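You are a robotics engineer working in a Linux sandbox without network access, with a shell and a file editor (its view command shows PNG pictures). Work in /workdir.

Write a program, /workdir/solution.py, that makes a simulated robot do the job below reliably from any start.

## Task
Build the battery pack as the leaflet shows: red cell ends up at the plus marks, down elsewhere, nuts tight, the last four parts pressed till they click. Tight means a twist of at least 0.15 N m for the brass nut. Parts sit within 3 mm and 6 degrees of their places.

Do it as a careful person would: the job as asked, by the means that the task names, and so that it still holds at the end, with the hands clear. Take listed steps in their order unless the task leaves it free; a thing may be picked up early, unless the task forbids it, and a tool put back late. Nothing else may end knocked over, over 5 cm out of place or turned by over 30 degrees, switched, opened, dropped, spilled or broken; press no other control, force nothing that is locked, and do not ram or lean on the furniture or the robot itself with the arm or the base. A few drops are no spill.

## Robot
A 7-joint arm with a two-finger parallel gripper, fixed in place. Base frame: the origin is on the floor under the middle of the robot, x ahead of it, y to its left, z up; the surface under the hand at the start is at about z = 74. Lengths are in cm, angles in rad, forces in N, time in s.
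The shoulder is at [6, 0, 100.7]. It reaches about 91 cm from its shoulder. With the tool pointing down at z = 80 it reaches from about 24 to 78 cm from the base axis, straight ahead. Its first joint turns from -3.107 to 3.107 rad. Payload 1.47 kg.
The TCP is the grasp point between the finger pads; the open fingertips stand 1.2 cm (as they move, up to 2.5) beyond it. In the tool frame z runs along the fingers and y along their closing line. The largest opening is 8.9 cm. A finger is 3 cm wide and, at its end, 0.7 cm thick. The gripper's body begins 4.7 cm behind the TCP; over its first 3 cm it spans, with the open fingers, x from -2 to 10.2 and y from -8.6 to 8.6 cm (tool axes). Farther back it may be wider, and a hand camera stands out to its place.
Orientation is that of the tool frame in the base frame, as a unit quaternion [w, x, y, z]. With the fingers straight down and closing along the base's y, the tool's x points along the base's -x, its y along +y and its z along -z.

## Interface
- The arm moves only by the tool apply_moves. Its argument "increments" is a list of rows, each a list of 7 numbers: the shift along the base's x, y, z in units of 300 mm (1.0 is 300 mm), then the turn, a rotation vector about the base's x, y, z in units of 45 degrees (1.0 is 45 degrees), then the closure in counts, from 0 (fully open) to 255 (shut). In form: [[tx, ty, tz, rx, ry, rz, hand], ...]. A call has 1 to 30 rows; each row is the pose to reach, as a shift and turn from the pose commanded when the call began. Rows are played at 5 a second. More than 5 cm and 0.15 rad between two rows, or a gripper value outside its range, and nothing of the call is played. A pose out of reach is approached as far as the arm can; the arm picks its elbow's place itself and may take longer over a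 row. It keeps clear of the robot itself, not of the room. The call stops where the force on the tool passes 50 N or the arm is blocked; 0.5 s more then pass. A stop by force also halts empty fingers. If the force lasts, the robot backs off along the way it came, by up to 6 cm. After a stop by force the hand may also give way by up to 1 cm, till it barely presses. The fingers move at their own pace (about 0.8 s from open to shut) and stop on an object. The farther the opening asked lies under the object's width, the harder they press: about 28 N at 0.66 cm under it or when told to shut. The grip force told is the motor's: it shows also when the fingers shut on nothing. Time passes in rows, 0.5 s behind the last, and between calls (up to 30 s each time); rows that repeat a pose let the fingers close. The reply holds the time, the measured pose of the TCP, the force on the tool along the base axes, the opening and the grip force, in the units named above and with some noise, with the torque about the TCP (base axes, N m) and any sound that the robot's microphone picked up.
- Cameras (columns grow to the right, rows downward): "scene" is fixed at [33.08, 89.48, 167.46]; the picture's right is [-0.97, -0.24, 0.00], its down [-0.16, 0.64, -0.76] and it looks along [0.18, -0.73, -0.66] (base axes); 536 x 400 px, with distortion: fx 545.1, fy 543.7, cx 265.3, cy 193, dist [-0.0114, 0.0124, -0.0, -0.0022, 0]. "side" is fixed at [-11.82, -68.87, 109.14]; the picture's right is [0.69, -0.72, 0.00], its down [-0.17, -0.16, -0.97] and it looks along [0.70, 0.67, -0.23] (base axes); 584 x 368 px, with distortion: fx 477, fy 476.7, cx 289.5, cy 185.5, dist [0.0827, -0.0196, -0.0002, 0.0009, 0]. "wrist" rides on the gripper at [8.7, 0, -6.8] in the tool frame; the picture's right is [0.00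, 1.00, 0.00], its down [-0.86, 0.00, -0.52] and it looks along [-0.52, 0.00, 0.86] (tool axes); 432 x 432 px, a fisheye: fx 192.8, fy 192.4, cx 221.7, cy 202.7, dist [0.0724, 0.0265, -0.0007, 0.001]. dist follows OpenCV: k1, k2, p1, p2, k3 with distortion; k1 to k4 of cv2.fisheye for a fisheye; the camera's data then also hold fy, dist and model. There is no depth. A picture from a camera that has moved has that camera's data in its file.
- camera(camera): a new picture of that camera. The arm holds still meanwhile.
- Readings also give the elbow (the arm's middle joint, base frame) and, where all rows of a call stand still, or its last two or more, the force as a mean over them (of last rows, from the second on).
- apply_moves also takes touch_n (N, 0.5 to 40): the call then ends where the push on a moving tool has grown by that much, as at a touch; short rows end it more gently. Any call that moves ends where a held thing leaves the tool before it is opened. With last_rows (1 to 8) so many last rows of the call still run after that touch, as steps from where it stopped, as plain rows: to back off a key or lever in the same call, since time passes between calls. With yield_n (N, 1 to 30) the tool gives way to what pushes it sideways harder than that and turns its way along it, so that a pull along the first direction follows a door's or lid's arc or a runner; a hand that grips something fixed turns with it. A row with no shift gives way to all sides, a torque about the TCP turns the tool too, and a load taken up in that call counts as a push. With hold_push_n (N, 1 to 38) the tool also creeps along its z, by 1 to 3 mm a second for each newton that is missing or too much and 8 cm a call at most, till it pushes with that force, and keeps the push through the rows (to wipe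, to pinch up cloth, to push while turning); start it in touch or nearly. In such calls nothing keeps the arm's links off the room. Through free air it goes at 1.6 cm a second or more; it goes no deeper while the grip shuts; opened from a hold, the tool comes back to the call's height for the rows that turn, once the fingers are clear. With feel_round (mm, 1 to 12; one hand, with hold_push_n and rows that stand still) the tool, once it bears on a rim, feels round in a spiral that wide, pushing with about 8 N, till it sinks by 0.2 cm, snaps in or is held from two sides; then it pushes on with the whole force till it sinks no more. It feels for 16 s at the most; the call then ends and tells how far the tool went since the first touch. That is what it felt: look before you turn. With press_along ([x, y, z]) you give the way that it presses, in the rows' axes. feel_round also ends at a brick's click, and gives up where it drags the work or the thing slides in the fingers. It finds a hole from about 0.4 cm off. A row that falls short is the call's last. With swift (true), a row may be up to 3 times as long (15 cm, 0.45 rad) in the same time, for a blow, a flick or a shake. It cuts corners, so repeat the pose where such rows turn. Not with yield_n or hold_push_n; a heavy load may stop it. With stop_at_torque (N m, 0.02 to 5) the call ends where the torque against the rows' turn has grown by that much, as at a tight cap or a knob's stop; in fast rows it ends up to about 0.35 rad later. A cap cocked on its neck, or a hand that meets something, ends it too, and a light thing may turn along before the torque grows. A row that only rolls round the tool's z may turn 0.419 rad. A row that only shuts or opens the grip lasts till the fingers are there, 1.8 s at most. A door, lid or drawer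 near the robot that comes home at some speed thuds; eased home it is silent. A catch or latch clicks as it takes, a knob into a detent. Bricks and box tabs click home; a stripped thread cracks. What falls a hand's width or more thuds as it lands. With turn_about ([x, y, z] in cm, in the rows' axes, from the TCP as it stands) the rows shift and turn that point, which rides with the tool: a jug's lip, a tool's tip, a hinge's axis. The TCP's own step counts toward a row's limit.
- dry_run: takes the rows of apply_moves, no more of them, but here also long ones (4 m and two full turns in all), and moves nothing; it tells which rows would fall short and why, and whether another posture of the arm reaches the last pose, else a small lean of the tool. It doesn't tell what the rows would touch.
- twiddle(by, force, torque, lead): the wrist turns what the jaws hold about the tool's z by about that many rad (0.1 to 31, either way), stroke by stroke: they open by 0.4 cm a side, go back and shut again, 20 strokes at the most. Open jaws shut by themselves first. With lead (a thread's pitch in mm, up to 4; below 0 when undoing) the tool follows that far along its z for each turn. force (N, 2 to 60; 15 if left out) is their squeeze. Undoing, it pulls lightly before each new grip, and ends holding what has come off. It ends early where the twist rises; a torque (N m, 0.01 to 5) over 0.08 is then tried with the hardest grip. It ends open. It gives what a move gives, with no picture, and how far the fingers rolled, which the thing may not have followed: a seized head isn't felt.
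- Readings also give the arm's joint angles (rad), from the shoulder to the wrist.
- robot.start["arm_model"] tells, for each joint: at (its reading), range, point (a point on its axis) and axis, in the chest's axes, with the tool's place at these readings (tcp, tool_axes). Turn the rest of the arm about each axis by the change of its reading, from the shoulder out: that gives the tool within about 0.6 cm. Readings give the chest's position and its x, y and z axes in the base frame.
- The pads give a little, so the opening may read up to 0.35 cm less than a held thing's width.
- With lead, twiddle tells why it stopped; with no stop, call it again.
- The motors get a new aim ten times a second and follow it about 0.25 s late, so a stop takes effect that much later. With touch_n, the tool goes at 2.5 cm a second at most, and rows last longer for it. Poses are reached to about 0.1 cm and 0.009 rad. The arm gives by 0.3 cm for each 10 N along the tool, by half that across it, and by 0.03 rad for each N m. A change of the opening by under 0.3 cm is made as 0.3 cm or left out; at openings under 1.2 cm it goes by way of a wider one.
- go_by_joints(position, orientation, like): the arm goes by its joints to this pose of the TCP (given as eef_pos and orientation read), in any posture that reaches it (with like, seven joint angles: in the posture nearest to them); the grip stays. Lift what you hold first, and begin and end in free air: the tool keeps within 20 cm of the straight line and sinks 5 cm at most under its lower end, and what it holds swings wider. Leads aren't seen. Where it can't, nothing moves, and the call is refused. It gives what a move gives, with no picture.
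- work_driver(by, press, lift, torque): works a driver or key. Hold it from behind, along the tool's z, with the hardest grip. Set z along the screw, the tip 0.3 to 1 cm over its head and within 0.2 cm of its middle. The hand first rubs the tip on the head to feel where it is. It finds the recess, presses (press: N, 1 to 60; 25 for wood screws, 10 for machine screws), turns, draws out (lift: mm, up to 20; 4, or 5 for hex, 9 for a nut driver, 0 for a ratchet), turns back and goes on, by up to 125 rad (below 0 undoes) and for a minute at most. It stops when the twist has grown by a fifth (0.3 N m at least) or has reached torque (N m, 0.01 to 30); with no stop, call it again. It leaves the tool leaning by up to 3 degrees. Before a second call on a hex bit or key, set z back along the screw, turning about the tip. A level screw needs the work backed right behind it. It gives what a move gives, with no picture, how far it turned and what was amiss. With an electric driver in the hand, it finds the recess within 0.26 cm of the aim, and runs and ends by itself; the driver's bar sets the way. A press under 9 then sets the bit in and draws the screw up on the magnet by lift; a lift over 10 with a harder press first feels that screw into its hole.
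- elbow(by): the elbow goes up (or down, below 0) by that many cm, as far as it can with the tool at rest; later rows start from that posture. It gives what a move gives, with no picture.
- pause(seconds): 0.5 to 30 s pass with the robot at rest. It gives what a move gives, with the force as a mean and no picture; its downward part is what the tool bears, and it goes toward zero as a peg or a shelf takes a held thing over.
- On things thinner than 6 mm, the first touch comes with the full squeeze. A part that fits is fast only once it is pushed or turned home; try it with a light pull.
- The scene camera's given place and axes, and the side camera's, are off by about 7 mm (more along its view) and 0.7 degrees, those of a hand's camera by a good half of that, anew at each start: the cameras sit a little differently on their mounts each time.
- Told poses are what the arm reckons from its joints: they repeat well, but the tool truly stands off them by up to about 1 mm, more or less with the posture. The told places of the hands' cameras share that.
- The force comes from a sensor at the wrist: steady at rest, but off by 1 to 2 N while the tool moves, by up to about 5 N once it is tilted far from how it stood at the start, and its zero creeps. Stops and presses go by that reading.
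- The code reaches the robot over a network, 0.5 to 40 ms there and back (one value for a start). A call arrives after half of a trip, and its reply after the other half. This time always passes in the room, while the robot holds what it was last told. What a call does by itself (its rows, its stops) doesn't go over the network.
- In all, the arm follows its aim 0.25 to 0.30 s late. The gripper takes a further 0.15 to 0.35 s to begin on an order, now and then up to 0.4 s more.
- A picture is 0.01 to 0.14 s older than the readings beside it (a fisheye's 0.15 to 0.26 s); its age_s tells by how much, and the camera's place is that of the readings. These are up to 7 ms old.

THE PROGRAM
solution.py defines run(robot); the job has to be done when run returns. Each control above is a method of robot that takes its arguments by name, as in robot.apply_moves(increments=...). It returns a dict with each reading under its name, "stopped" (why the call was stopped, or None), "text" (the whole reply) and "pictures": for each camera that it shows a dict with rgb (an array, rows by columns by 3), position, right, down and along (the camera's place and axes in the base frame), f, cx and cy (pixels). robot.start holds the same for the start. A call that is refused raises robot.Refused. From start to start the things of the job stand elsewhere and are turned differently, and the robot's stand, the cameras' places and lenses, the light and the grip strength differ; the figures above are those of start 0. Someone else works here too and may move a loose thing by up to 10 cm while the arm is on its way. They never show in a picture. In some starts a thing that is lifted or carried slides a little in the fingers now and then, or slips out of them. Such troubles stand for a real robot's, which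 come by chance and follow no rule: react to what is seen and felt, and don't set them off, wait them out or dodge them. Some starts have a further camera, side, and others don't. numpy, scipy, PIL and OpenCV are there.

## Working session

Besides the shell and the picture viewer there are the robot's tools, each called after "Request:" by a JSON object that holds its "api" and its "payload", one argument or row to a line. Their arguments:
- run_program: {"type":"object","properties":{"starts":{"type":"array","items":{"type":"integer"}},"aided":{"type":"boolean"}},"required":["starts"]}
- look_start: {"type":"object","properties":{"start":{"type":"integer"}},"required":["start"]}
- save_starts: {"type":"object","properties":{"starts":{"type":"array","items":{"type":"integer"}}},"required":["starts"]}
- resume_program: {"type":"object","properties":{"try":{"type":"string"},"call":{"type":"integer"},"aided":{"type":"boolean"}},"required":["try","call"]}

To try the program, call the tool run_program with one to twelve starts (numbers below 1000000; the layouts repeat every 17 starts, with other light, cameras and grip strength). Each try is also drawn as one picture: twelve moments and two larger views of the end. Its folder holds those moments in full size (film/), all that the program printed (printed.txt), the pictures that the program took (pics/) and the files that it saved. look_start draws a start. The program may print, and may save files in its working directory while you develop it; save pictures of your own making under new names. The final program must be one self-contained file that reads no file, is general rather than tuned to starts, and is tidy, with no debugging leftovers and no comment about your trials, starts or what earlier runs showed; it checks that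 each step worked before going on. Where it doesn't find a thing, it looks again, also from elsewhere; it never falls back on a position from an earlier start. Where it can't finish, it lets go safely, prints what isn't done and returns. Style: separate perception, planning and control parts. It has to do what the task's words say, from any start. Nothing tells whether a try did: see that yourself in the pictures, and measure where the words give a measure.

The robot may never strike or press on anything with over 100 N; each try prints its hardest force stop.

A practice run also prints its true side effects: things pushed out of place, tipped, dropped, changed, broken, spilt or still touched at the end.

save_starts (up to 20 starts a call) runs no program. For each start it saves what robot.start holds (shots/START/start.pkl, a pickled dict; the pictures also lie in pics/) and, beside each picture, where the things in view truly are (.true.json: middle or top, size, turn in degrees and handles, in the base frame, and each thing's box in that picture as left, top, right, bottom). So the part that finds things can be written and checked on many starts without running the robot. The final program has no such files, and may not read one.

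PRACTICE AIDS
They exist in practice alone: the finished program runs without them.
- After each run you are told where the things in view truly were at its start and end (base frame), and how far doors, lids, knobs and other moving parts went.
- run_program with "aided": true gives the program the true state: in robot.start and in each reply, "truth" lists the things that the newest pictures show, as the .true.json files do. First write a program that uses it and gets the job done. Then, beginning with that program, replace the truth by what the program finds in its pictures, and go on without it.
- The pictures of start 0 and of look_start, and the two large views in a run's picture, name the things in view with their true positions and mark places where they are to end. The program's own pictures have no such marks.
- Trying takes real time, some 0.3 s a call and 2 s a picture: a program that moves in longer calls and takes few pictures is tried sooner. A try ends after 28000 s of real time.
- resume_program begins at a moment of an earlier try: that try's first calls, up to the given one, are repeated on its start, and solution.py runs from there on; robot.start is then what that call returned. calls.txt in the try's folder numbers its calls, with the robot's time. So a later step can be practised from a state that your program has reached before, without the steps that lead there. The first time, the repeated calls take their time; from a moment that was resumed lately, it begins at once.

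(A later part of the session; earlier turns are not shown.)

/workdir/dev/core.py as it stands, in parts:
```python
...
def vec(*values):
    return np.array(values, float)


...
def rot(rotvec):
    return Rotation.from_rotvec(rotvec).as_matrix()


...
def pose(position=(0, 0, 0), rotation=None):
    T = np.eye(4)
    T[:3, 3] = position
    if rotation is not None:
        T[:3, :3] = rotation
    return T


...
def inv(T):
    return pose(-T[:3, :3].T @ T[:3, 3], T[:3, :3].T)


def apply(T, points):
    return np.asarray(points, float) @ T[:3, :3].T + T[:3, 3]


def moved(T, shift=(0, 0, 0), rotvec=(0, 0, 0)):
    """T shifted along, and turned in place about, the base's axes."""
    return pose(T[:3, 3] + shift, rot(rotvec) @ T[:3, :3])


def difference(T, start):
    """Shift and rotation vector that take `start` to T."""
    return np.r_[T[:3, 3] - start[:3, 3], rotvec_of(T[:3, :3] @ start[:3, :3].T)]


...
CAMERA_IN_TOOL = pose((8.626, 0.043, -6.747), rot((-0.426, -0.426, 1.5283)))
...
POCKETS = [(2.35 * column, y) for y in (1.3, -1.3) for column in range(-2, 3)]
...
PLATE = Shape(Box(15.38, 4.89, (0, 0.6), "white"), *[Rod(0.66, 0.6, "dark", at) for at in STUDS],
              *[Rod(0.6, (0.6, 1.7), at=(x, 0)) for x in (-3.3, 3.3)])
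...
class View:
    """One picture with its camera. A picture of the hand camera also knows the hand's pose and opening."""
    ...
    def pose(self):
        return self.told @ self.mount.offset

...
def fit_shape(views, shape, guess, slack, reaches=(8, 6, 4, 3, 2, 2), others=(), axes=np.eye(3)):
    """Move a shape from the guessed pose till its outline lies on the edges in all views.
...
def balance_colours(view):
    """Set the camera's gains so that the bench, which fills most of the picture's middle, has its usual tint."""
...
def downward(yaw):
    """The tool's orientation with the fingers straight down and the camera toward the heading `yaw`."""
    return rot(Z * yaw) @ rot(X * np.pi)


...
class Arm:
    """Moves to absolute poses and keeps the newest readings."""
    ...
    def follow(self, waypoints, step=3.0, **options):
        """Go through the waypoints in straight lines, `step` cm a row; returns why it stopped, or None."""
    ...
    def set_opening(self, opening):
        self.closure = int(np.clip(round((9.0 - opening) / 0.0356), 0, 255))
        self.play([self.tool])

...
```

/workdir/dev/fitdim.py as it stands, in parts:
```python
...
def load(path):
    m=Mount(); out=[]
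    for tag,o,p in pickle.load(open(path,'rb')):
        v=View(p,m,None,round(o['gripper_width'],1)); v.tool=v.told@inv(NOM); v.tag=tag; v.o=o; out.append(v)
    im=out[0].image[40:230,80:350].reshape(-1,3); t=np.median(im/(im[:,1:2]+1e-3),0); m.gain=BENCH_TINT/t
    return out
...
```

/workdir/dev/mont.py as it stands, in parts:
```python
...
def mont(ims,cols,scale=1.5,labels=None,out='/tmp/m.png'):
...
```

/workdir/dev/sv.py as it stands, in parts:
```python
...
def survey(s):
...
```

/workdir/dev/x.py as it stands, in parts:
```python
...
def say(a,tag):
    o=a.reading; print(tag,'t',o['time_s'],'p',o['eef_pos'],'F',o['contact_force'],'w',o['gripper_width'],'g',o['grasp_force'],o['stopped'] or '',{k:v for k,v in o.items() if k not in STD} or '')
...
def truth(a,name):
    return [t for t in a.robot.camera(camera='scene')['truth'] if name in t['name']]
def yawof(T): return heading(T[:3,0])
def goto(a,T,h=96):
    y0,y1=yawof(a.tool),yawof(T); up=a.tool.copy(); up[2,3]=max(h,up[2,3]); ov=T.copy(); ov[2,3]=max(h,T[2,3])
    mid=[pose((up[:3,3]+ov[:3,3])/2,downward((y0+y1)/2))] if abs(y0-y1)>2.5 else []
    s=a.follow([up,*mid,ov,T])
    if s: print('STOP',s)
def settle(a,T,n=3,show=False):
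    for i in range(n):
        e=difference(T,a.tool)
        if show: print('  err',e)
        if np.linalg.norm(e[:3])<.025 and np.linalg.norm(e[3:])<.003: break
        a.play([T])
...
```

```bash
cd /workdir && cat dev/x.py dev/e4.py dev/e5.py dev/sv.py dev/fitdim.py dev/mont.py dev/mk.sh
```

```text
import pickle,time
np.set_printoptions(precision=3,suppress=True,linewidth=200)
STD={'stopped','text','time_s','eef_pos','orientation','contact_force','ft_torque','gripper_width','grasp_force','joint angles','elbow',"joints allow a turn about the tool's z of",'chest position','chest axes','truth','pictures'}
def say(a,tag):
    o=a.reading; print(tag,'t',o['time_s'],'p',o['eef_pos'],'F',o['contact_force'],'w',o['gripper_width'],'g',o['grasp_force'],o['stopped'] or '',{k:v for k,v in o.items() if k not in STD} or '')
def quat(R):
    x,y,z,w=Rotation.from_matrix(R).as_quat(); return [float(v) for v in (w,x,y,z)]
def truth(a,name):
    return [t for t in a.robot.camera(camera='scene')['truth'] if name in t['name']]
def yawof(T): return heading(T[:3,0])
def goto(a,T,h=96):
    y0,y1=yawof(a.tool),yawof(T); up=a.tool.copy(); up[2,3]=max(h,up[2,3]); ov=T.copy(); ov[2,3]=max(h,T[2,3])
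    mid=[pose((up[:3,3]+ov[:3,3])/2,downward((y0+y1)/2))] if abs(y0-y1)>2.5 else []
    s=a.follow([up,*mid,ov,T])
    if s: print('STOP',s)
def settle(a,T,n=3,show=False):
    for i in range(n):
        e=difference(T,a.tool)
        if show: print('  err',e)
        if np.linalg.norm(e[:3])<.025 and np.linalg.norm(e[3:])<.003: break
        a.play([T])
def setup(robot,H):
    a=Arm(robot); a.follow([moved(a.tool,Z*(108-a.tool[2,3]))])
    a.note(robot.go_by_joints(position=[50,0,108],orientation=quat(downward(0)),like=[0,0,0,1.5,0,1.5,0]))
    V=[]
    for yaw,tilt,z in [(2.4,.3,91),(.8,.3,98),(-.8,0,90),(-2.4,.3,90)]:
        R=downward(yaw)@rot(Y*tilt); look=R@vec(-.35,0,.93); off=R@vec(8.6,0,-6.75); C=H[:3,3]+Z*3
        goto(a,pose(C-look*(z+off[2]-C[2])/-look[2]-off,R),90); V.append(a.look())
    H=calibrate(V,H); print('holder',H[:3,3],np.degrees(yawof(H)),'mount',difference(a.mount.offset,np.eye(4)).round(5).tolist())
    return a,H
def run(robot):
    a,H=setup(robot,pose([62.6,-7,74],rot(-Z*np.pi/2)))
    t=time.time(); print(robot.dry_run(increments=[a.row(pose([60,20,90],downward(-1))),a.row(pose([60,20,90],downward(.5))),a.row(pose([60,20,90],downward(2))),a.row(pose([60,20,90],downward(4)))])['text'],time.time()-t)
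    a.set_opening(1.8); T=pose([52,-6,78],downward(-2.8)); goto(a,T,90); settle(a,T,4,True)
    a.follow([moved(T,-Z*2.5)],.1,touch_n=3); say(a,'table touch'); a.note(robot.pause(seconds=.5)); say(a,'rest')
    a.follow([moved(a.tool,-Z*.3)],.1); say(a,'+3mm'); a.follow([moved(T,Z*10)])
    cells=truth(a,'cell')
    for k,(px,py) in enumerate(POCKETS):
        up=k%5%2==0; c=next(c for c in cells if (c['tilt']==0)==up); cells.remove(c)
        P=pose(c['centre'],rot(X*(0 if up else np.pi))); a.set_opening(3.2)
        R=downward(-2.75); G=pose(P[:3,3]+Z*(3.25-1.1+2.45),R)
        goto(a,moved(G,Z*4),90); v=a.look(); f=fit_shape([v],CELL,P,[.3,.3,.05,.01,.01,0]); print(k,'fit',f.pose[:3,3],c['centre'],round(f.score,2))
        G=pose(f.pose[:3,3]+Z*(3.25-1.1+2.45),R); settle(a,moved(G,Z*2)); a.follow([G],.5,touch_n=4); settle(a,G)
        a.set_opening(0); say(a,' grip'); inh=inv(a.tool)@f.pose
        goal=H@pose([px,py,3.1+3.25]); R2=downward(-2.75 if k%5 else -2.2); T=pose(goal[:3,3]-R2@inh[:3,3],R2)
        goto(a,moved(T,Z*3),94); v=a.look()
        f=fit_shape([v],CELL,v.tool@inh,[.3,.05,.3,.01,.1,0],axes=v.tool[:3,:3]); i2=inv(v.tool)@f.pose
        print(' inhand',inh[:3,3],i2[:3,3],i2[:3,2],round(f.score,2),'true',min((apply(inv(v.tool),t['centre']) for t in truth(a,'cell')),key=np.linalg.norm))
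        settle(a,moved(T,Z*.5),4); a.follow([moved(T,-Z*(3 if k==0 else .6))],.12,touch_n=4); say(a,' in')
        a.set_opening(2.6); say(a,' open'); a.follow([moved(a.tool,Z*5)])
        print(' now',min((apply(inv(H),t['centre'])-[px,py,0] for t in truth(a,'cell')),key=lambda d:np.linalg.norm(d[:2])))
    a.look()
SHOULDER=vec(6,0,100.7)
def comp(p,lean,spin): return pose(p,rot(lean)@downward(heading(p-SHOULDER)+spin))
def run(robot):
    a=Arm(robot); log=[]
    def snap(tag):
        p=robot.camera(camera='wrist')['pictures']['wrist']; log.append((tag,{k:v for k,v in a.reading.items() if k!='pictures'},p))
        v=View(p,a.mount,opening=round(a.opening,2)); v.tool=v.told@inv(CAMERA_IN_TOOL); return v
    v=View(robot.start['pictures']['scene'],Mount()); balance_colours(v); H=spot_holder(v)
    a.follow([moved(a.tool,Z*(112-a.tool[2,3]))]); b=heading(H[:3,3]-SHOULDER); out=vec(np.cos(b),np.sin(b),0); side=np.cross(Z,out)
    T=comp(vec(6,0,110)+42*out,Z*0,0)
    a.note(robot.go_by_joints(position=T[:3,3].tolist(),orientation=quat(T[:3,:3]),like=[b,0,0,1.5,0,1.5,0]))
    for r,angs in [(38,(-.75,-.25,.25,.75)),(60,(.54,.18,-.18,-.54))]:
        for an in angs:
            a.follow([comp(vec(6,0,104)+r*rot(Z*an)@out,Z*0,0)],4); snap('survey')
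    for spin,tilt,z in [(0,0,98),(2.3,.3,91),(.8,.3,90),(-.8,0,90),(-2.3,.3,90)]:
        R=downward(b+spin)@rot(Y*tilt); look=R@vec(-.35,0,.93); off=R@vec(8.6,0,-6.75); C=H[:3,3]+Z*3
        a.follow([pose(C-look*(z+off[2]-C[2])/-look[2]-off,R)]); snap('cal')
    pickle.dump(log,open('log.pkl','wb'))
from fitdim import *
import os,json,glob
def survey(s):
    V=load(f'../runs/006_start{s}/log.pkl'); balance_colours(V[8])
    for v in V: v.opening=round(v.o['gripper_width'],2)
    f=f'/tmp/cal{s}.pkl'
    if not os.path.exists(f):
        H=spot_holder(V[8],V[8].eye[:2],30); H=calibrate(V[8:],H); print(s,H[:3,3],rate_shape(V[8:],HOLDER,H).score,V[0].mount.gain); pickle.dump((H,V[0].mount.offset),open(f,'wb'))
    H,V[0].mount.offset=pickle.load(open(f,'rb'))
    T={}
    for f in glob.glob(f'../shots/{s}/pics/*.true.json'):
        for t in json.load(open(f))['things']: T[tuple(t['centre'])]=t
    return V,H,list(T.values())
if __name__=='__main__':
    ims=[];im2=[]
    for s,i in [(0,7),(4,6),(12,7),(5,5)]:
        V,H,_=survey(s); v=V[i]; rgb=v.image*v.mount.gain; M=colour_masks(rgb); o=np.zeros(rgb.shape,np.uint8)
        for k,c in dict(red=(0,0,255),blue=(255,80,0),green=(0,200,0),yellow=(0,255,255),white=(255,255,255)).items(): o[M[k]]=c
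        ims.append(np.clip(rgb,0,255).astype(np.uint8)[:250,50:390,::-1]); im2.append(o[:250,50:390])
    mont(ims+im2,4,1.45)
from core import *
import pickle
from mont import mont
np.set_printoptions(precision=3,suppress=True,linewidth=200)
NOM=pose([8.626,0.043,-6.747],rot([-0.426,-0.426,1.5283]))
def load(path):
    m=Mount(); out=[]
    for tag,o,p in pickle.load(open(path,'rb')):
        v=View(p,m,None,round(o['gripper_width'],1)); v.tool=v.told@inv(NOM); v.tag=tag; v.o=o; out.append(v)
    im=out[0].image[40:230,80:350].reshape(-1,3); t=np.median(im/(im[:,1:2]+1e-3),0); m.gain=BENCH_TINT/t
    return out
def remap_pts(s0,s1,P):
    if isinstance(s0,Box):
        f=(P-s0.low)/np.maximum(s0.high-s0.low,1e-9); f[:,s0.high-s0.low<1e-8]=0; return s1.low+f*(s1.high-s1.low)
    Q=P.copy(); Q[:,:2]=s1.at+(P[:,:2]-s0.at)*s1.radius/s0.radius
    f=(P[:,2]-s0.z[0])/(s0.z[1]-s0.z[0]) if s0.z[1]>s0.z[0] else 0
    Q[:,2]=s1.z[0]+f*(s1.z[1]-s1.z[0]); return Q
def fitdims(views,make,dims,T,slack,mount=False,reaches=(6,5,4,3,3,2,2,2,1.5,1.5),dslack=.3,hand=False):
    keys=list(dims); d0=np.array([dims[k] for k in keys],float); d=d0.copy(); T0=T; n=len(d)
    for reach in reaches:
        S=np.diag(1/np.r_[np.maximum(slack,1e-5),[.5]*3+[.02]*3 if mount else [1e-5]*6,[dslack]*n]**2)
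        A=S.copy(); b=S@np.r_[difference(T0,T),np.zeros(6),d0-d]; res=[]
        for v in views:
            mk=lambda d: make(**dict(zip(keys,d)),**({'w':v.o['gripper_width']} if hand else {}))
            sh=mk(d); Tv=v.tool if hand else T
            e=match_edges(v,sh,Tv,reach,with_hand=not hand); w=robust(e,reach)
            if not len(w): continue
            L=levers(e,v.eye); R=v.pose[:3,:3]
            J=[levers(e,T[:3,3]),-L[:,:3]@R,-L[:,3:]@R]; P=apply(inv(Tv),e.points)
            for k in range(n):
                s2=mk(d+1e-3*np.eye(n)[k]); Q=P.copy()
                for i in np.unique(e.owners): Q[e.owners==i]=remap_pts(sh.solids[i],s2.solids[i],P[e.owners==i])
                J.append((((Q-P)@Tv[:3,:3].T)*e.slopes).sum(1)[:,None]/1e-3)
            J=np.hstack(J); A+=J.T*w@J; b+=J.T@(w*e.misses); res.append(np.median(np.abs(e.misses[w>0])) if (w>0).any() else 9)
        x=np.linalg.solve(A,b); T=moved(T,x[:3],x[3:6]); d=d+x[12:]
        if mount: views[0].mount.offset=views[0].mount.offset@pose(x[6:9],rot(x[9:12]))
    sd=np.sqrt(np.diag(np.linalg.inv(A)))
    print('pose',T[:3,3],'yaw %.2f tilt %.1f'%(np.degrees(heading(T[:3,0])),np.degrees(angle_between(T[:3,2],Z))),'res',np.round(res,2))
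    if mount: print('mount(tool)',(NOM@views[0].mount.offset)[:3,3],np.degrees(rotvec_of(views[0].mount.offset[:3,:3])),sd[6:9])
    print(' '.join('%s=%.3f(%.2f)'%(k,a,s) for k,a,s in zip(keys,d,sd[12:])))
    return dict(zip(keys,d)),T
def draw(v,items,size=480,reach=2,with_hand=True,gamma=.7,box=None):
    px=np.vstack([v.project(apply(T,s.points)) for s,T in items]); px=np.clip(px,0,v.image.shape[1])
    c=(px.min(0)+px.max(0))/2; h=max(np.ptp(px,axis=0).max()/2+8,20)
    if box: c,h=np.array(box[:2]),box[2]
    k=size/(2*h); M=np.array([[k,0,size/2-k*c[0]],[0,k,size/2-k*c[1]]])
    im=cv2.warpAffine(v.image,M,(size,size),flags=cv2.INTER_CUBIC); im=(255*(np.clip(im,0,255)/255)**gamma).astype(np.uint8)[...,::-1].copy()
    for s,T in items:
        e=match_edges(v,s,T,reach,with_hand=with_hand)
        for p,w,m in zip(v.project(e.points),e.weights,e.misses):
            q=M@[*p,1]; cv2.circle(im,(int(q[0]*8),int(q[1]*8)),7,(0,255,0) if w>0 and abs(m)<1 else (0,255,255) if w>0 else (255,0,255),-1,cv2.LINE_AA,3)
    return im
def rect(v,T,x,y,z,s=40,gamma=.55):
    gx,gy=np.meshgrid(np.arange(x[0],x[1],1/s),np.arange(y[1],y[0],-1/s))
    im=v.colours(v.project(apply(T,np.stack([gx,gy,gx*0+z],-1))))
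    im=(255*(np.clip(im,0,255)/255)**gamma).astype(np.uint8)[...,::-1].copy()
    for a in range(int(np.ceil(x[0])),int(x[1])+1):
        for b in range(int(np.ceil(y[0])),int(y[1])+1):
            cv2.circle(im,(int((a-x[0])*s),int((y[1]-b)*s)),2 if a%5==0 and b==0 else 1,(255,255,0),-1)
    return im
import sys,cv2,numpy as np
def mont(ims,cols,scale=1.5,labels=None,out='/tmp/m.png'):
    o=[]
    for i,im in enumerate(ims):
        im=cv2.resize(im,None,fx=scale,fy=scale,interpolation=cv2.INTER_CUBIC)
        if o and im.shape!=o[0].shape: im=cv2.resize(im,o[0].shape[1::-1])
        if labels: cv2.putText(im,str(labels[i]),(5,18),0,0.6,(0,255,255),2)
        o.append(im)
    while len(o)%cols: o.append(o[0]*0)
    cv2.imwrite(out,np.vstack([np.hstack(o[i:i+cols]) for i in range(0,len(o),cols)]))
if __name__=='__main__':
    cols=int(sys.argv[1]); sc=float(sys.argv[2]); fs=sys.argv[3:]
    mont([cv2.imread(f) for f in fs],cols,sc,[f.split('/')[-1][:-4] for f in fs])
#!/bin/sh
# core.py = all of src; solution.py = core + optional dev tail
cd /workdir; cat src/*.py > dev/core.py
```

View /workdir/start0/pics/000_scene.png

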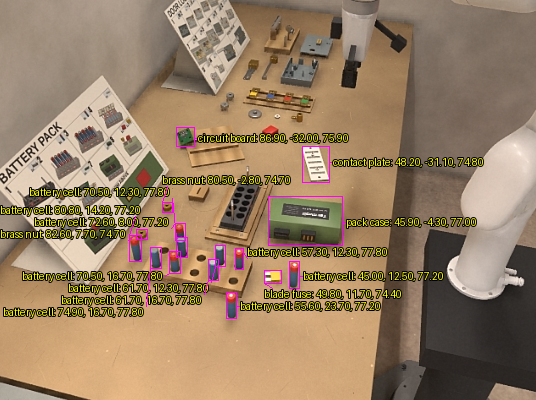

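```bash
cd /workdir && ls runs runs/006_start0 shots/0 shots/0/pics && python -c "
import json
d=json.load(open('shots/0/pics/000_scene.true.json'))
for t in d['things']: print({k:v for k,v in t.items() if k!='box'})
print([k for k in d])
"; cd dev && python - <<'E'
from sv import *
V,H,T=survey(0)
mont([np.clip(v.image*v.mount.gain,0,255).astype(np.uint8)[...,::-1] for v in V[:8]],4,1.0)
E
```

```text
runs:
002_start0
003_start0
004_start16
004_start8
005_start16
006_start0
006_start1
006_start12
006_start4
006_start5

runs/006_start0:
calls.txt
film
film.png
log.pkl
pics
printed.txt
solution.py

shots/0:
pics
start.pkl

shots/0/pics:
000_scene.json
000_scene.png
000_scene.true.json
000_side.json
000_side.png
000_side.true.json
000_wrist.json
000_wrist.png
000_wrist.true.json
{'name': 'battery cell', 'centre': [45.0, 12.5, 77.2], 'size': [1.8, 1.8, 6.5], 'yaw': 169.0, 'tilt': 0, 'foot_top_z': [74.0, 80.5]}
{'name': 'battery cell', 'centre': [61.7, 12.3, 77.8], 'size': [1.8, 1.8, 6.5], 'yaw': 90.0, 'tilt': 180, 'foot_top_z': [74.6, 81.1]}
{'name': 'battery cell', 'centre': [72.6, 8.0, 77.2], 'size': [1.8, 1.8, 6.5], 'yaw': 136.0, 'tilt': 0, 'foot_top_z': [74.0, 80.5]}
{'name': 'battery cell', 'centre': [61.7, 16.7, 77.8], 'size': [1.8, 1.8, 6.5], 'yaw': 90.0, 'tilt': 180, 'foot_top_z': [74.6, 81.1]}
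{'name': 'battery cell', 'centre': [70.5, 16.7, 77.8], 'size': [1.8, 1.8, 6.5], 'yaw': 90.0, 'tilt': 0, 'foot_top_z': [74.6, 81.1]}
{'name': 'battery cell', 'centre': [80.8, 14.2, 77.2], 'size': [1.8, 1.8, 6.5], 'yaw': -18.0, 'tilt': 0, 'foot_top_z': [74.0, 80.5]}
{'name': 'battery cell', 'centre': [74.9, 16.7, 77.8], 'size': [1.8, 1.8, 6.5], 'yaw': 90.0, 'tilt': 180, 'foot_top_z': [74.6, 81.1]}
{'name': 'battery cell', 'centre': [57.3, 12.3, 77.8], 'size': [1.8, 1.8, 6.5], 'yaw': 90.0, 'tilt': 0, 'foot_top_z': [74.6, 81.1]}
{'name': 'battery cell', 'centre': [70.5, 12.3, 77.8], 'size': [1.8, 1.8, 6.5], 'yaw': 90.0, 'tilt': 180, 'foot_top_z': [74.6, 81.1]}
{'name': 'battery cell', 'centre': [55.6, 23.7, 77.2], 'size': [1.8, 1.8, 6.5], 'yaw': -17.0, 'tilt': 0, 'foot_top_z': [74.0, 80.5]}
{'name': 'contact plate', 'centre': [48.2, -31.1, 74.8], 'size': [15.4, 4.9, 1.7], 'yaw': 111.0, 'tilt': 0, 'foot_top_z': [74.0, 75.7]}
{'name': 'brass nut', 'centre': [82.6, 7.7, 74.7], 'size': [2.2, 2.2, 1.5], 'yaw': -63.0, 'tilt': 0, 'foot_top_z': [74.0, 75.5]}
{'name': 'brass nut', 'centre': [80.5, -2.8, 74.7], 'size': [2.2, 2.2, 1.5], 'yaw': 158.0, 'tilt': 0, 'foot_top_z': [74.0, 75.5]}
{'name': 'circuit board', 'centre': [86.9, -32.0, 75.9], 'size': [8.2, 4.0, 1.3], 'yaw': 121.0, 'tilt': 21, 'foot_top_z': [74.0, 77.8]}
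{'name': 'pack case', 'centre': [45.9, -4.3, 77.0], 'size': [16.7, 6.0, 10.1], 'yaw': -174.0, 'tilt': 90, 'foot_top_z': [74.0, 80.0]}
{'name': 'blade fuse', 'centre': [49.8, 11.7, 74.4], 'size': [2.9, 0.9, 3.4], 'yaw': -70.0, 'tilt': 90, 'foot_top_z': [74.0, 74.9]}
['time_s', 'things']
```

View /tmp/m.png

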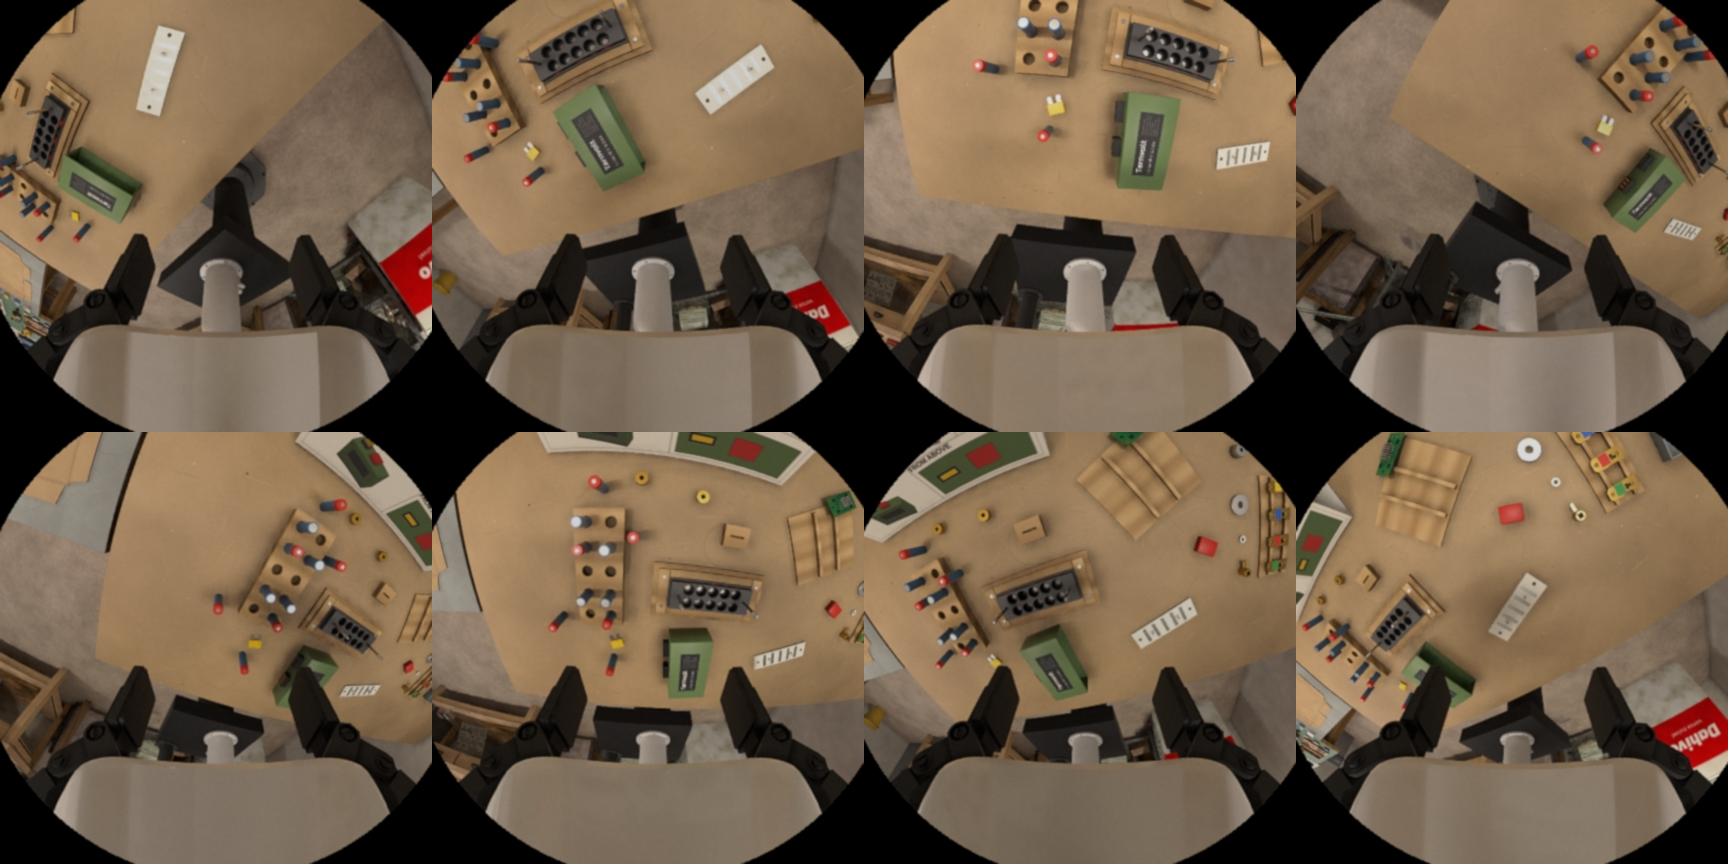

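```bash
cd /workdir && tail -15 runs/005_start16/printed.txt | cut -c1-220; tail -5 runs/005_start16/calls.txt | cut -c1-200; python - <<'E'
import json,glob
for s in range(17):
    T={}
    for f in glob.glob(f'shots/{s}/pics/*.true.json'):
        for t in json.load(open(f))['things']: T[tuple(t['centre'])]=t
    print(s,' | '.join('%s %s y%d t%d'%(t['name'].split()[-1],','.join('%.1f'%c for c in t['centre']),t['yaw'],t['tilt']) for t in T.values() if 'cell' not in t['name']))
E
```

```text
  File "solution.py", line 588, in run
    settle(a,moved(T,Z*.5),4); a.follow([moved(T,-Z*(3 if k==0 else .6))],.12,touch_n=4); say(a,' in')
    ~~~~~~^^^^^^^^^^^^^^^^^^^
  File "solution.py", line 560, in settle
    a.play([T])
    ~~~~~~^^^^^
  File "solution.py", line 519, in play
    return self.note(self.robot.apply_moves(increments=[self.row(T) for T in poses], **options))["stopped"]
                     ~~~~~~~~~~~~~~~~~~~~~~^^^^^^^^^^^^^^^^^^^^^^^^^^^^^^^^^^^^^^^^^^^^^^^^^^^^
           ~~~~~~~~~~~~^^
Refused: row 1 steps farther than a row can; nothing moved
162 178.4 s apply_moves
163 179.8 s apply_moves
164 180.9 s apply_moves
165 180.9 s camera
166 181.0 s camera
0 plate 48.2,-31.1,74.8 y111 t0 | nut 82.6,7.7,74.7 y-63 t0 | nut 80.5,-2.8,74.7 y158 t0 | board 86.9,-32.0,75.9 y121 t21 | case 45.9,-4.3,77.0 y-174 t90 | fuse 49.8,11.7,74.4 y-70 t90
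1 plate -13.9,-43.4,74.8 y119 t0 | nut 24.3,-67.1,74.7 y-69 t0 | nut 25.6,-58.0,74.7 y-32 t0 | board -2.7,-69.5,75.2 y169 t0 | case 7.2,-39.3,77.0 y1 t90 | fuse 26.9,-36.3,74.4 y-61 t90
2 plate 68.9,-30.8,75.4 y21 t0 | nut 67.5,6.7,74.7 y-24 t0 | nut 70.8,1.9,74.7 y21 t0 | board 75.9,-17.7,75.9 y-114 t18 | case 36.7,-6.8,77.0 y115 t90 | fuse 77.2,-9.1,74.4 y-134 t90
3 plate 67.4,-36.4,76.4 y-68 t0 | nut 75.2,4.7,74.7 y105 t0 | nut 69.8,4.3,74.7 y28 t0 | board 81.5,-39.6,75.2 y176 t7 | case 46.0,-26.7,77.0 y-118 t90 | fuse 51.3,-4.0,74.4 y-128 t90
4 plate 71.6,-0.7,76.1 y172 t15 | nut 70.2,24.4,74.7 y137 t0 | nut 72.2,18.7,74.7 y96 t0 | board 71.5,17.0,75.8 y-1 t40 | case 50.9,-19.2,77.0 y40 t90 | fuse 47.0,18.9,74.4 y-117 t90
5 plate 47.4,-6.4,75.3 y-114 t5 | nut 68.3,8.0,74.7 y113 t0 | nut 68.6,-11.5,74.7 y96 t0 | board 80.7,-30.7,75.0 y46 t4 | case 44.0,-22.3,77.0 y9 t90 | fuse 74.7,-14.2,74.4 y82 t90
6 plate 69.7,-23.3,75.7 y145 t8 | nut 66.1,4.8,74.7 y52 t0 | nut 65.1,-0.7,74.7 y104 t0 | board 72.1,-11.7,76.1 y173 t20 | case 39.9,-23.5,77.0 y-102 t90 | fuse 43.9,-0.5,74.4 y-127 t90
7 plate 59.9,-16.5,75.2 y71 t7 | nut 60.3,26.4,74.7 y-106 t0 | nut 64.9,17.9,74.7 y-177 t0 | board 74.1,-20.7,75.8 y29 t10 | case 45.5,-8.3,77.0 y86 t90 | fuse 76.0,4.5,74.4 y36 t90
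8 plate 65.3,7.9,75.7 y-90 t23 | nut 72.1,25.9,74.7 y-16 t0 | nut 76.7,19.1,74.7 y139 t0 | board 72.8,-1.7,75.0 y-93 t4 | case 52.7,-14.2,79.0 y-93 t0 | fuse 50.9,6.3,74.8 y-66 t102
9 plate 54.6,-29.4,75.8 y73 t15 | nut 66.9,6.0,74.7 y23 t0 | nut 76.6,1.3,74.7 y78 t0 | board 64.9,-41.1,76.2 y-129 t12 | case 46.9,-7.6,77.0 y112 t90 | fuse 80.2,-24.8,74.4 y-140 t90
10 plate 61.0,-14.7,76.4 y93 t10 | nut 77.7,9.0,74.7 y174 t0 | nut 66.7,17.7,74.7 y73 t0 | board 68.3,-6.4,75.2 y109 t7 | case 42.6,-3.8,77.0 y-77 t90 | fuse 76.6,28.7,74.4 y-3 t90
11 plate 63.8,-37.2,76.2 y47 t10 | nut 70.9,6.3,74.7 y-40 t0 | nut 64.3,0.8,74.7 y-154 t0 | board 73.1,-15.8,74.6 y-10 t0 | case 43.2,-25.0,77.0 y-137 t90 | fuse 68.3,24.7,74.4 y-172 t90
12 plate 64.0,-19.9,76.3 y-99 t4 | nut 70.0,9.1,74.7 y82 t0 | nut 66.6,0.6,74.7 y73 t0 | board 71.7,-24.0,76.2 y77 t0 | case 53.1,-28.6,79.0 y-93 t0 | fuse 64.9,36.1,74.4 y-46 t90
13 plate 63.5,-16.2,76.0 y-126 t8 | nut 64.4,11.6,74.7 y-105 t0 | nut 66.2,24.3,74.7 y-1 t0 | board 75.5,-1.7,75.0 y-21 t8 | case 43.7,1.3,77.0 y97 t90 | fuse 44.5,-17.1,74.4 y137 t90
14 plate 66.6,-12.8,76.4 y-98 t0 | nut 67.4,18.6,74.7 y68 t0 | nut 74.9,4.8,74.7 y-46 t0 | board 66.4,5.6,76.3 y-16 t0 | case 45.9,-9.3,77.0 y-88 t90 | fuse 45.5,11.5,74.4 y31 t90
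15 plate 73.8,-11.6,75.4 y135 t0 | nut 73.7,21.9,74.7 y-34 t0 | nut 75.9,12.0,74.7 y118 t0 | board 76.6,-26.6,75.8 y135 t18 | case 45.5,-15.9,77.0 y58 t90 | fuse 50.8,9.3,74.4 y81 t90
16 plate 49.3,-25.6,74.8 y-99 t0 | nut 69.4,-1.3,74.7 y151 t0 | nut 75.8,-2.7,74.7 y-84 t0 | board 68.7,-36.3,75.8 y73 t10 | case 59.7,-38.5,77.0 y91 t90 | fuse 45.2,-11.5,74.4 y113 t90
```

View /workdir/runs/005_start16/film.png

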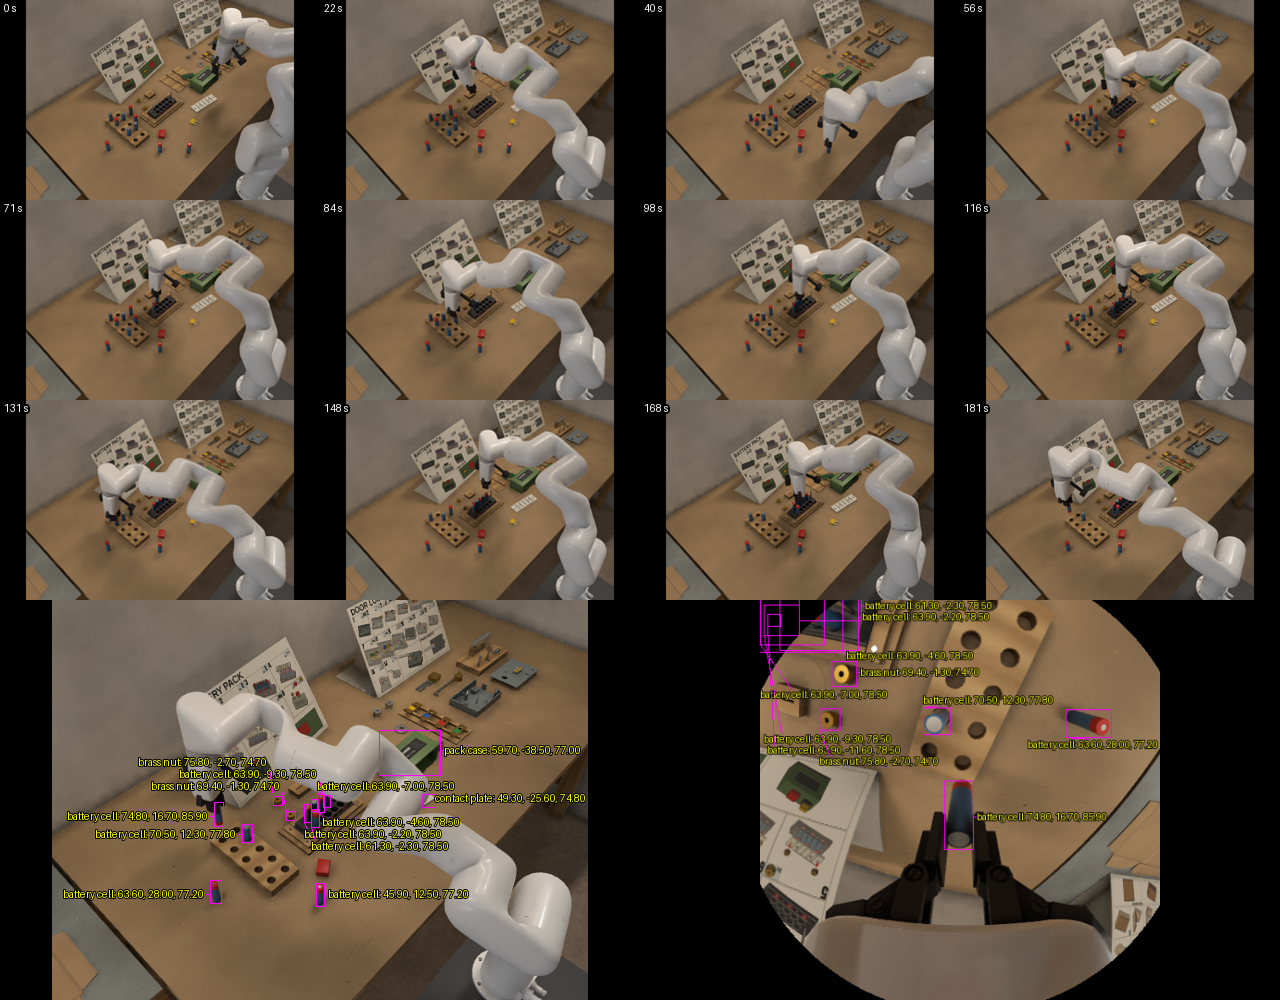

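```bash
cd /workdir && head -3 runs/005_start16/printed.txt | cut -c1-300; grep -n "inhand\|fit" runs/005_start16/printed.txt | tail -3 | cut -c1-200
```

```text
holder [62.627 -6.958 73.955] -89.7592656435091 mount [0.34285, -0.10218, 0.20387, 0.00563, 0.00264, -0.00114]
would fall short: row 3, 4 (row 3: joint 7 at its end (1 is at the shoulder); short by 0.0 cm and 0.908 rad; another posture of the arm reaches the last pose) 0.8574004173278809
  err [ 0.02   0.03  -0.03  -0.002  0.002 -0.002]
42: inhand [0.025 0.02  4.607] [0.173 0.011 4.692] [-0.008 -0.004 -1.   ] 0.73 true [0.28  0.089 4.555]
46:6 fit [75.012 16.71  77.8  ] [74.9, 16.7, 77.8] 0.64
48: inhand [-0.005  0.019  4.57 ] [0.054 0.028 4.634] [0.002 0.008 1.   ] 0.83 true [0.066 0.056 4.429]
```

```bash
cd /workdir && cat >> dev/x.py <<'E'
def resume16(robot,closure=0):
    a=Arm(robot); a.closure=closure; m=vec(0.34285,-0.10218,0.20387,0.00563,0.00264,-0.00114); a.mount.offset=pose(m[:3],rot(m[3:]))
    return a,pose([62.627,-6.958,73.955],rot(Z*np.radians(-89.76)))
LOG=[]
def snap(a,tag):
    r=a.robot.camera(camera='wrist'); p=r['pictures']['wrist']; LOG.append((tag,{**{k:v for k,v in a.reading.items() if k!='pictures'},'truth':r.get('truth')},p)); pickle.dump(LOG,open('log.pkl','wb'))
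    v=View(p,a.mount,opening=round(a.opening,2)); v.tool=v.told@inv(CAMERA_IN_TOOL); return v
def tr(a,name):
    print('  truth',[(t['centre'],t['yaw'],t['tilt'],t['foot_top_z']) for t in truth(a,name)])
E
cat > dev/e6.py <<'E'
def run(robot):
    a,H=resume16(robot,255)
    cells=[c for c in truth(a,'cell') if c['centre'][2]<78]
    a.follow([moved(a.tool,(-8,-2,0))])
    for k,(px,py) in list(enumerate(POCKETS))[6:]:
        up=k%5%2==0
        if k>6:
            c=next(c for c in cells if (c['tilt']==0)==up); cells.remove(c); a.set_opening(3.2)
            G=pose(vec(*c['centre'])+Z*(3.25-1.1+2.45),downward(-2.75)); goto(a,moved(G,Z*2),90); a.follow([G],.5,touch_n=4); a.set_opening(0)
        T=pose(apply(H,[px,py,3.1+3.25+4.6]),downward(-2.75 if k%5 else -2.2))
        goto(a,moved(T,Z*3),92.5); settle(a,moved(T,Z*.5),2); a.follow([moved(T,-Z*.6)],.12,touch_n=4); say(a,' in')
        a.set_opening(2.6); a.follow([moved(a.tool,Z*5)])
    print([apply(inv(H),t['centre']).round(1).tolist() for t in truth(a,'cell')])
    t=truth(a,'plate')[0]; P=pose((*t['centre'][:2],73.96),rot(Z*np.radians(t['yaw']))); a.set_opening(6.5); V=[]
    for dy in (1.5,0):
        goto(a,pose(P[:3,3]+Z*9,downward(yawof(P)+dy)),90 if dy else 0); V.append(snap(a,'plate'))
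    balance_colours(V[0]); f=fit_shape(V,PLATE,P,[.5,.5,.2,.05,.05,.05]); P=f.pose; print(P,f.score)
    G=pose(P[:3,3]*(1,1,0)+Z*(74+.1+2.28),downward(yawof(P))); a.follow([moved(G,Z*1.5)]); a.follow([G],.3,touch_n=4); say(a,'down')
    a.set_opening(0); say(a,'grip'); inh=inv(a.tool)@P
    T=H@pose(Z*9.5)@inv(inh); goto(a,moved(T,Z*2),90); v=snap(a,'plate held')
    f=fit_shape([v],PLATE,v.tool@inh,[.3,.1,.3,.05,.1,.02],axes=v.tool[:3,:3]); i2=inv(v.tool)@f.pose; print(difference(i2,inh),f.score); tr(a,'plate'); print((a.tool@inh)[:3,3])
    T=H@pose(Z*9.5)@inv(i2); settle(a,moved(T,Z*.4),2); snap(a,'plate over'); a.follow([moved(T,-Z*2.2)],.1,touch_n=4); say(a,'in'); print(apply(inv(H),(a.tool@i2)[:3,3])); snap(a,'plate in')
    a.set_opening(6.2); say(a,'open'); a.follow([moved(a.tool,Z*6)]); snap(a,'plate done'); tr(a,'plate')
E
sh dev/mk.sh; cat dev/core.py dev/x.py dev/e6.py > solution.py
```

```text
(no output)
```

Request:
{"api": "resume_program", "payload": {
  "try": "005_start16",
  "call": 166,
  "aided": true
}}

```text
start 16: the program ran to its end; ended at 268 s after 60 calls; force stops 0; side effects: none; picture: runs/007_start16/film.png
truly, at the start (base frame, cm): battery cell middle [36.2, 3.8, 77.2], turned 73.0 degrees; battery cell middle [61.7, 12.3, 77.8], turned 90.0 degrees; battery cell middle [65.6, 8.7, 77.2], turned 124.0 degrees; battery cell middle [61.7, 16.7, 77.8], turned 90.0 degrees; battery cell middle [70.5, 16.7, 77.8], turned 90.0 degrees; battery cell middle [71.9, 6.3, 77.2], turned -144.0 degrees; battery cell middle [74.9, 16.7, 77.8], turned 90.0 degrees; battery cell middle [45.9, 12.5, 77.2], turned -115.0 degrees; battery cell middle [70.5, 12.3, 77.8], turned 90.0 degrees; battery cell middle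 [63.6, 28.0, 77.2], turned -95.0 degrees; contact plate middle [49.3, -25.6, 74.8], turned -99.0 degrees; brass nut middle [69.4, -1.3, 74.7], turned 151.0 degrees; brass nut middle [75.8, -2.7, 74.7], turned -84.0 degrees; circuit board middle [68.7, -36.3, 75.8], turned 73.0 degrees; pack case middle [59.7, -38.5, 77.0], turned 91.0 degrees; blade fuse middle [45.2, -11.5, 74.4], turned 113.0 degrees
truly, at the end (base frame, cm): battery cell middle [63.9, -2.3, 78.5], turned 108.0 degrees; battery cell middle [63.9, -4.7, 78.5], turned 95.0 degrees; battery cell middle [63.9, -7.0, 78.5], turned 124.0 degrees; battery cell middle [63.9, -9.4, 78.5], turned 91.0 degrees; battery cell middle [63.9, -11.7, 78.5], turned 90.0 degrees; battery cell middle [61.3, -2.3, 78.5], turned -117.0 degrees; battery cell middle [61.3, -4.7, 78.5], turned 90.0 degrees; battery cell middle [61.3, -7.0, 78.5], turned -117.0 degrees; battery cell middle [61.3, -9.4, 78.5], turned 91.0 degrees; battery cell middle [61.3, -11.7, 78.5], turned -112.0 degrees; contact plate middle [62.7, -7.0, 82.6], turned -90.0 degrees; brass nut middle [69.4, -1.3, 74.7], turned 151.0 degrees; brass nut middle [75.8, -2.7, 74.7], turned -84.0 degrees; circuit board middle [68.7, -36.3, 75.8], turned 73.0 degrees; pack case middle [59.7, -38.5, 77.0], turned 91.0 degrees; blade fuse middle [45.2, -11.5, 74.4], turned 113.0 degrees
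 in t 189.2 p [61.32, -4.59, 84.33] F [0.1, -0.4, -0.8] w 1.83 g 27.9  
 in t 205.2 p [61.34, -6.97, 84.32] F [-0.3, -0.6, 0.0] w 1.83 g 28.2  
 in t 221.5 p [61.34, -9.35, 84.31] F [-0.6, -0.3, -0.7] w 1.83 g 27.9 stopped in row 10: the force on the tool changed by as much as was asked; the commanded pose now lies on the row's line, as far along as the tool got {'stopped in row 10': "the force on the tool changed by as much as was asked; the commanded pose now lies on the row's line, as far along as the tool got"}
 in t 239.0 p [61.37, -11.69, 85.24] F [-0.4, -0.1, -0.8] w 1.83 g 27.8 stopped in row 4: the force on the tool changed by as much as was asked; the commanded pose now lies on the row's line, as far along as the tool got {'stopped in row 4': "the force on the tool changed by as much as was asked; the commanded pose now lies on the row's line, as far along as the tool got"}
[[-4.7, 1.3, 4.5], [-2.3, 1.3, 4.5], [0.0, 1.3, 4.5], [2.4, 1.3, 4.5], [4.7, 1.3, 4.5], [-4.7, -1.3, 4.5], [-2.3, -1.3, 4.5], [0.0, -1.3, 4.5], [2.4, -1.3, 4.5], [4.7, -1.3, 4.5]]
[[ -0.145   0.987  -0.072  49.353]
 [ -0.989  -0.144   0.013 -25.582]
 [  0.002   0.073   0.997  73.955]
 [  0.      0.      0.      1.   ]] 0.9259990025664714
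down t 253.9 p [49.39, -25.56, 76.29] F [-0.6, 0.3, -0.3] w 6.41 g 0.0  
grip t 255.6 p [49.4, -25.57, 76.3] F [-0.6, 0.3, -0.1] w 4.93 g 28.2  {'mean force': [-0.62, 0.26, -0.17]}
[ 0.009 -0.046  0.038 -0.039 -0.006  0.002] 0.9766747976562912
  truth [([62.7, -7.0, 86.4], -90.0, 4, [85.3, 87.5])]
[62.576 -6.919 85.535]
in t 266.2 p [62.73, -6.93, 84.18] F [-0.1, -0.4, -0.2] w 4.93 g 27.1 stopped in row 25: the force on the tool changed by as much as was asked; the commanded pose now lies on the row's line, as far along as the tool got {'stopped in row 25': "the force on the tool changed by as much as was asked; the commanded pose now lies on the row's line, as far along as the tool got"}
[0.    0.043 7.842]
open t 267.3 p [62.74, -6.92, 84.18] F [-0.4, -0.1, -0.2] w 6.12 g 0.1  {'mean force': [-0.41, -0.17, -0.13]}
  truth [([62.7, -7.0, 82.6], -90.0, 0, [81.8, 83.5])]
```

```bash
cd /workdir/dev && cat >> fitdim.py <<'E'
def load16(n):
    V=load(f'../runs/{n}_start16/log.pkl'); m=vec(0.34285,-0.10218,0.20387,0.00563,0.00264,-0.00114); V[0].mount.offset=pose(m[:3],rot(m[3:]))
    for v in V: v.opening=round(v.o['gripper_width'],2)
    return V,pose([62.627,-6.958,73.955],rot(Z*np.radians(-89.76)))
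def raw(v): return np.clip(v.image*v.mount.gain,0,255).astype(np.uint8)[...,::-1]
E
python - <<'E'
from fitdim import *
V,H=load16('007')
print([(t['tilt'],t['foot_top_z']) for v in V for t in v.o['truth'] if 'plate' in t['name']])
mont([raw(v)[20:360,40:400] for v in V],3,1.4,[v.tag for v in V])
E
tail -1 ../runs/007_start16/calls.txt
```

```text
[(0, [74.0, 75.7]), (0, [74.0, 75.7]), (4, [85.3, 87.5]), (2, [83.8, 85.7]), (1, [81.8, 83.6]), (0, [81.8, 83.5])]
226 268.3 s camera
```

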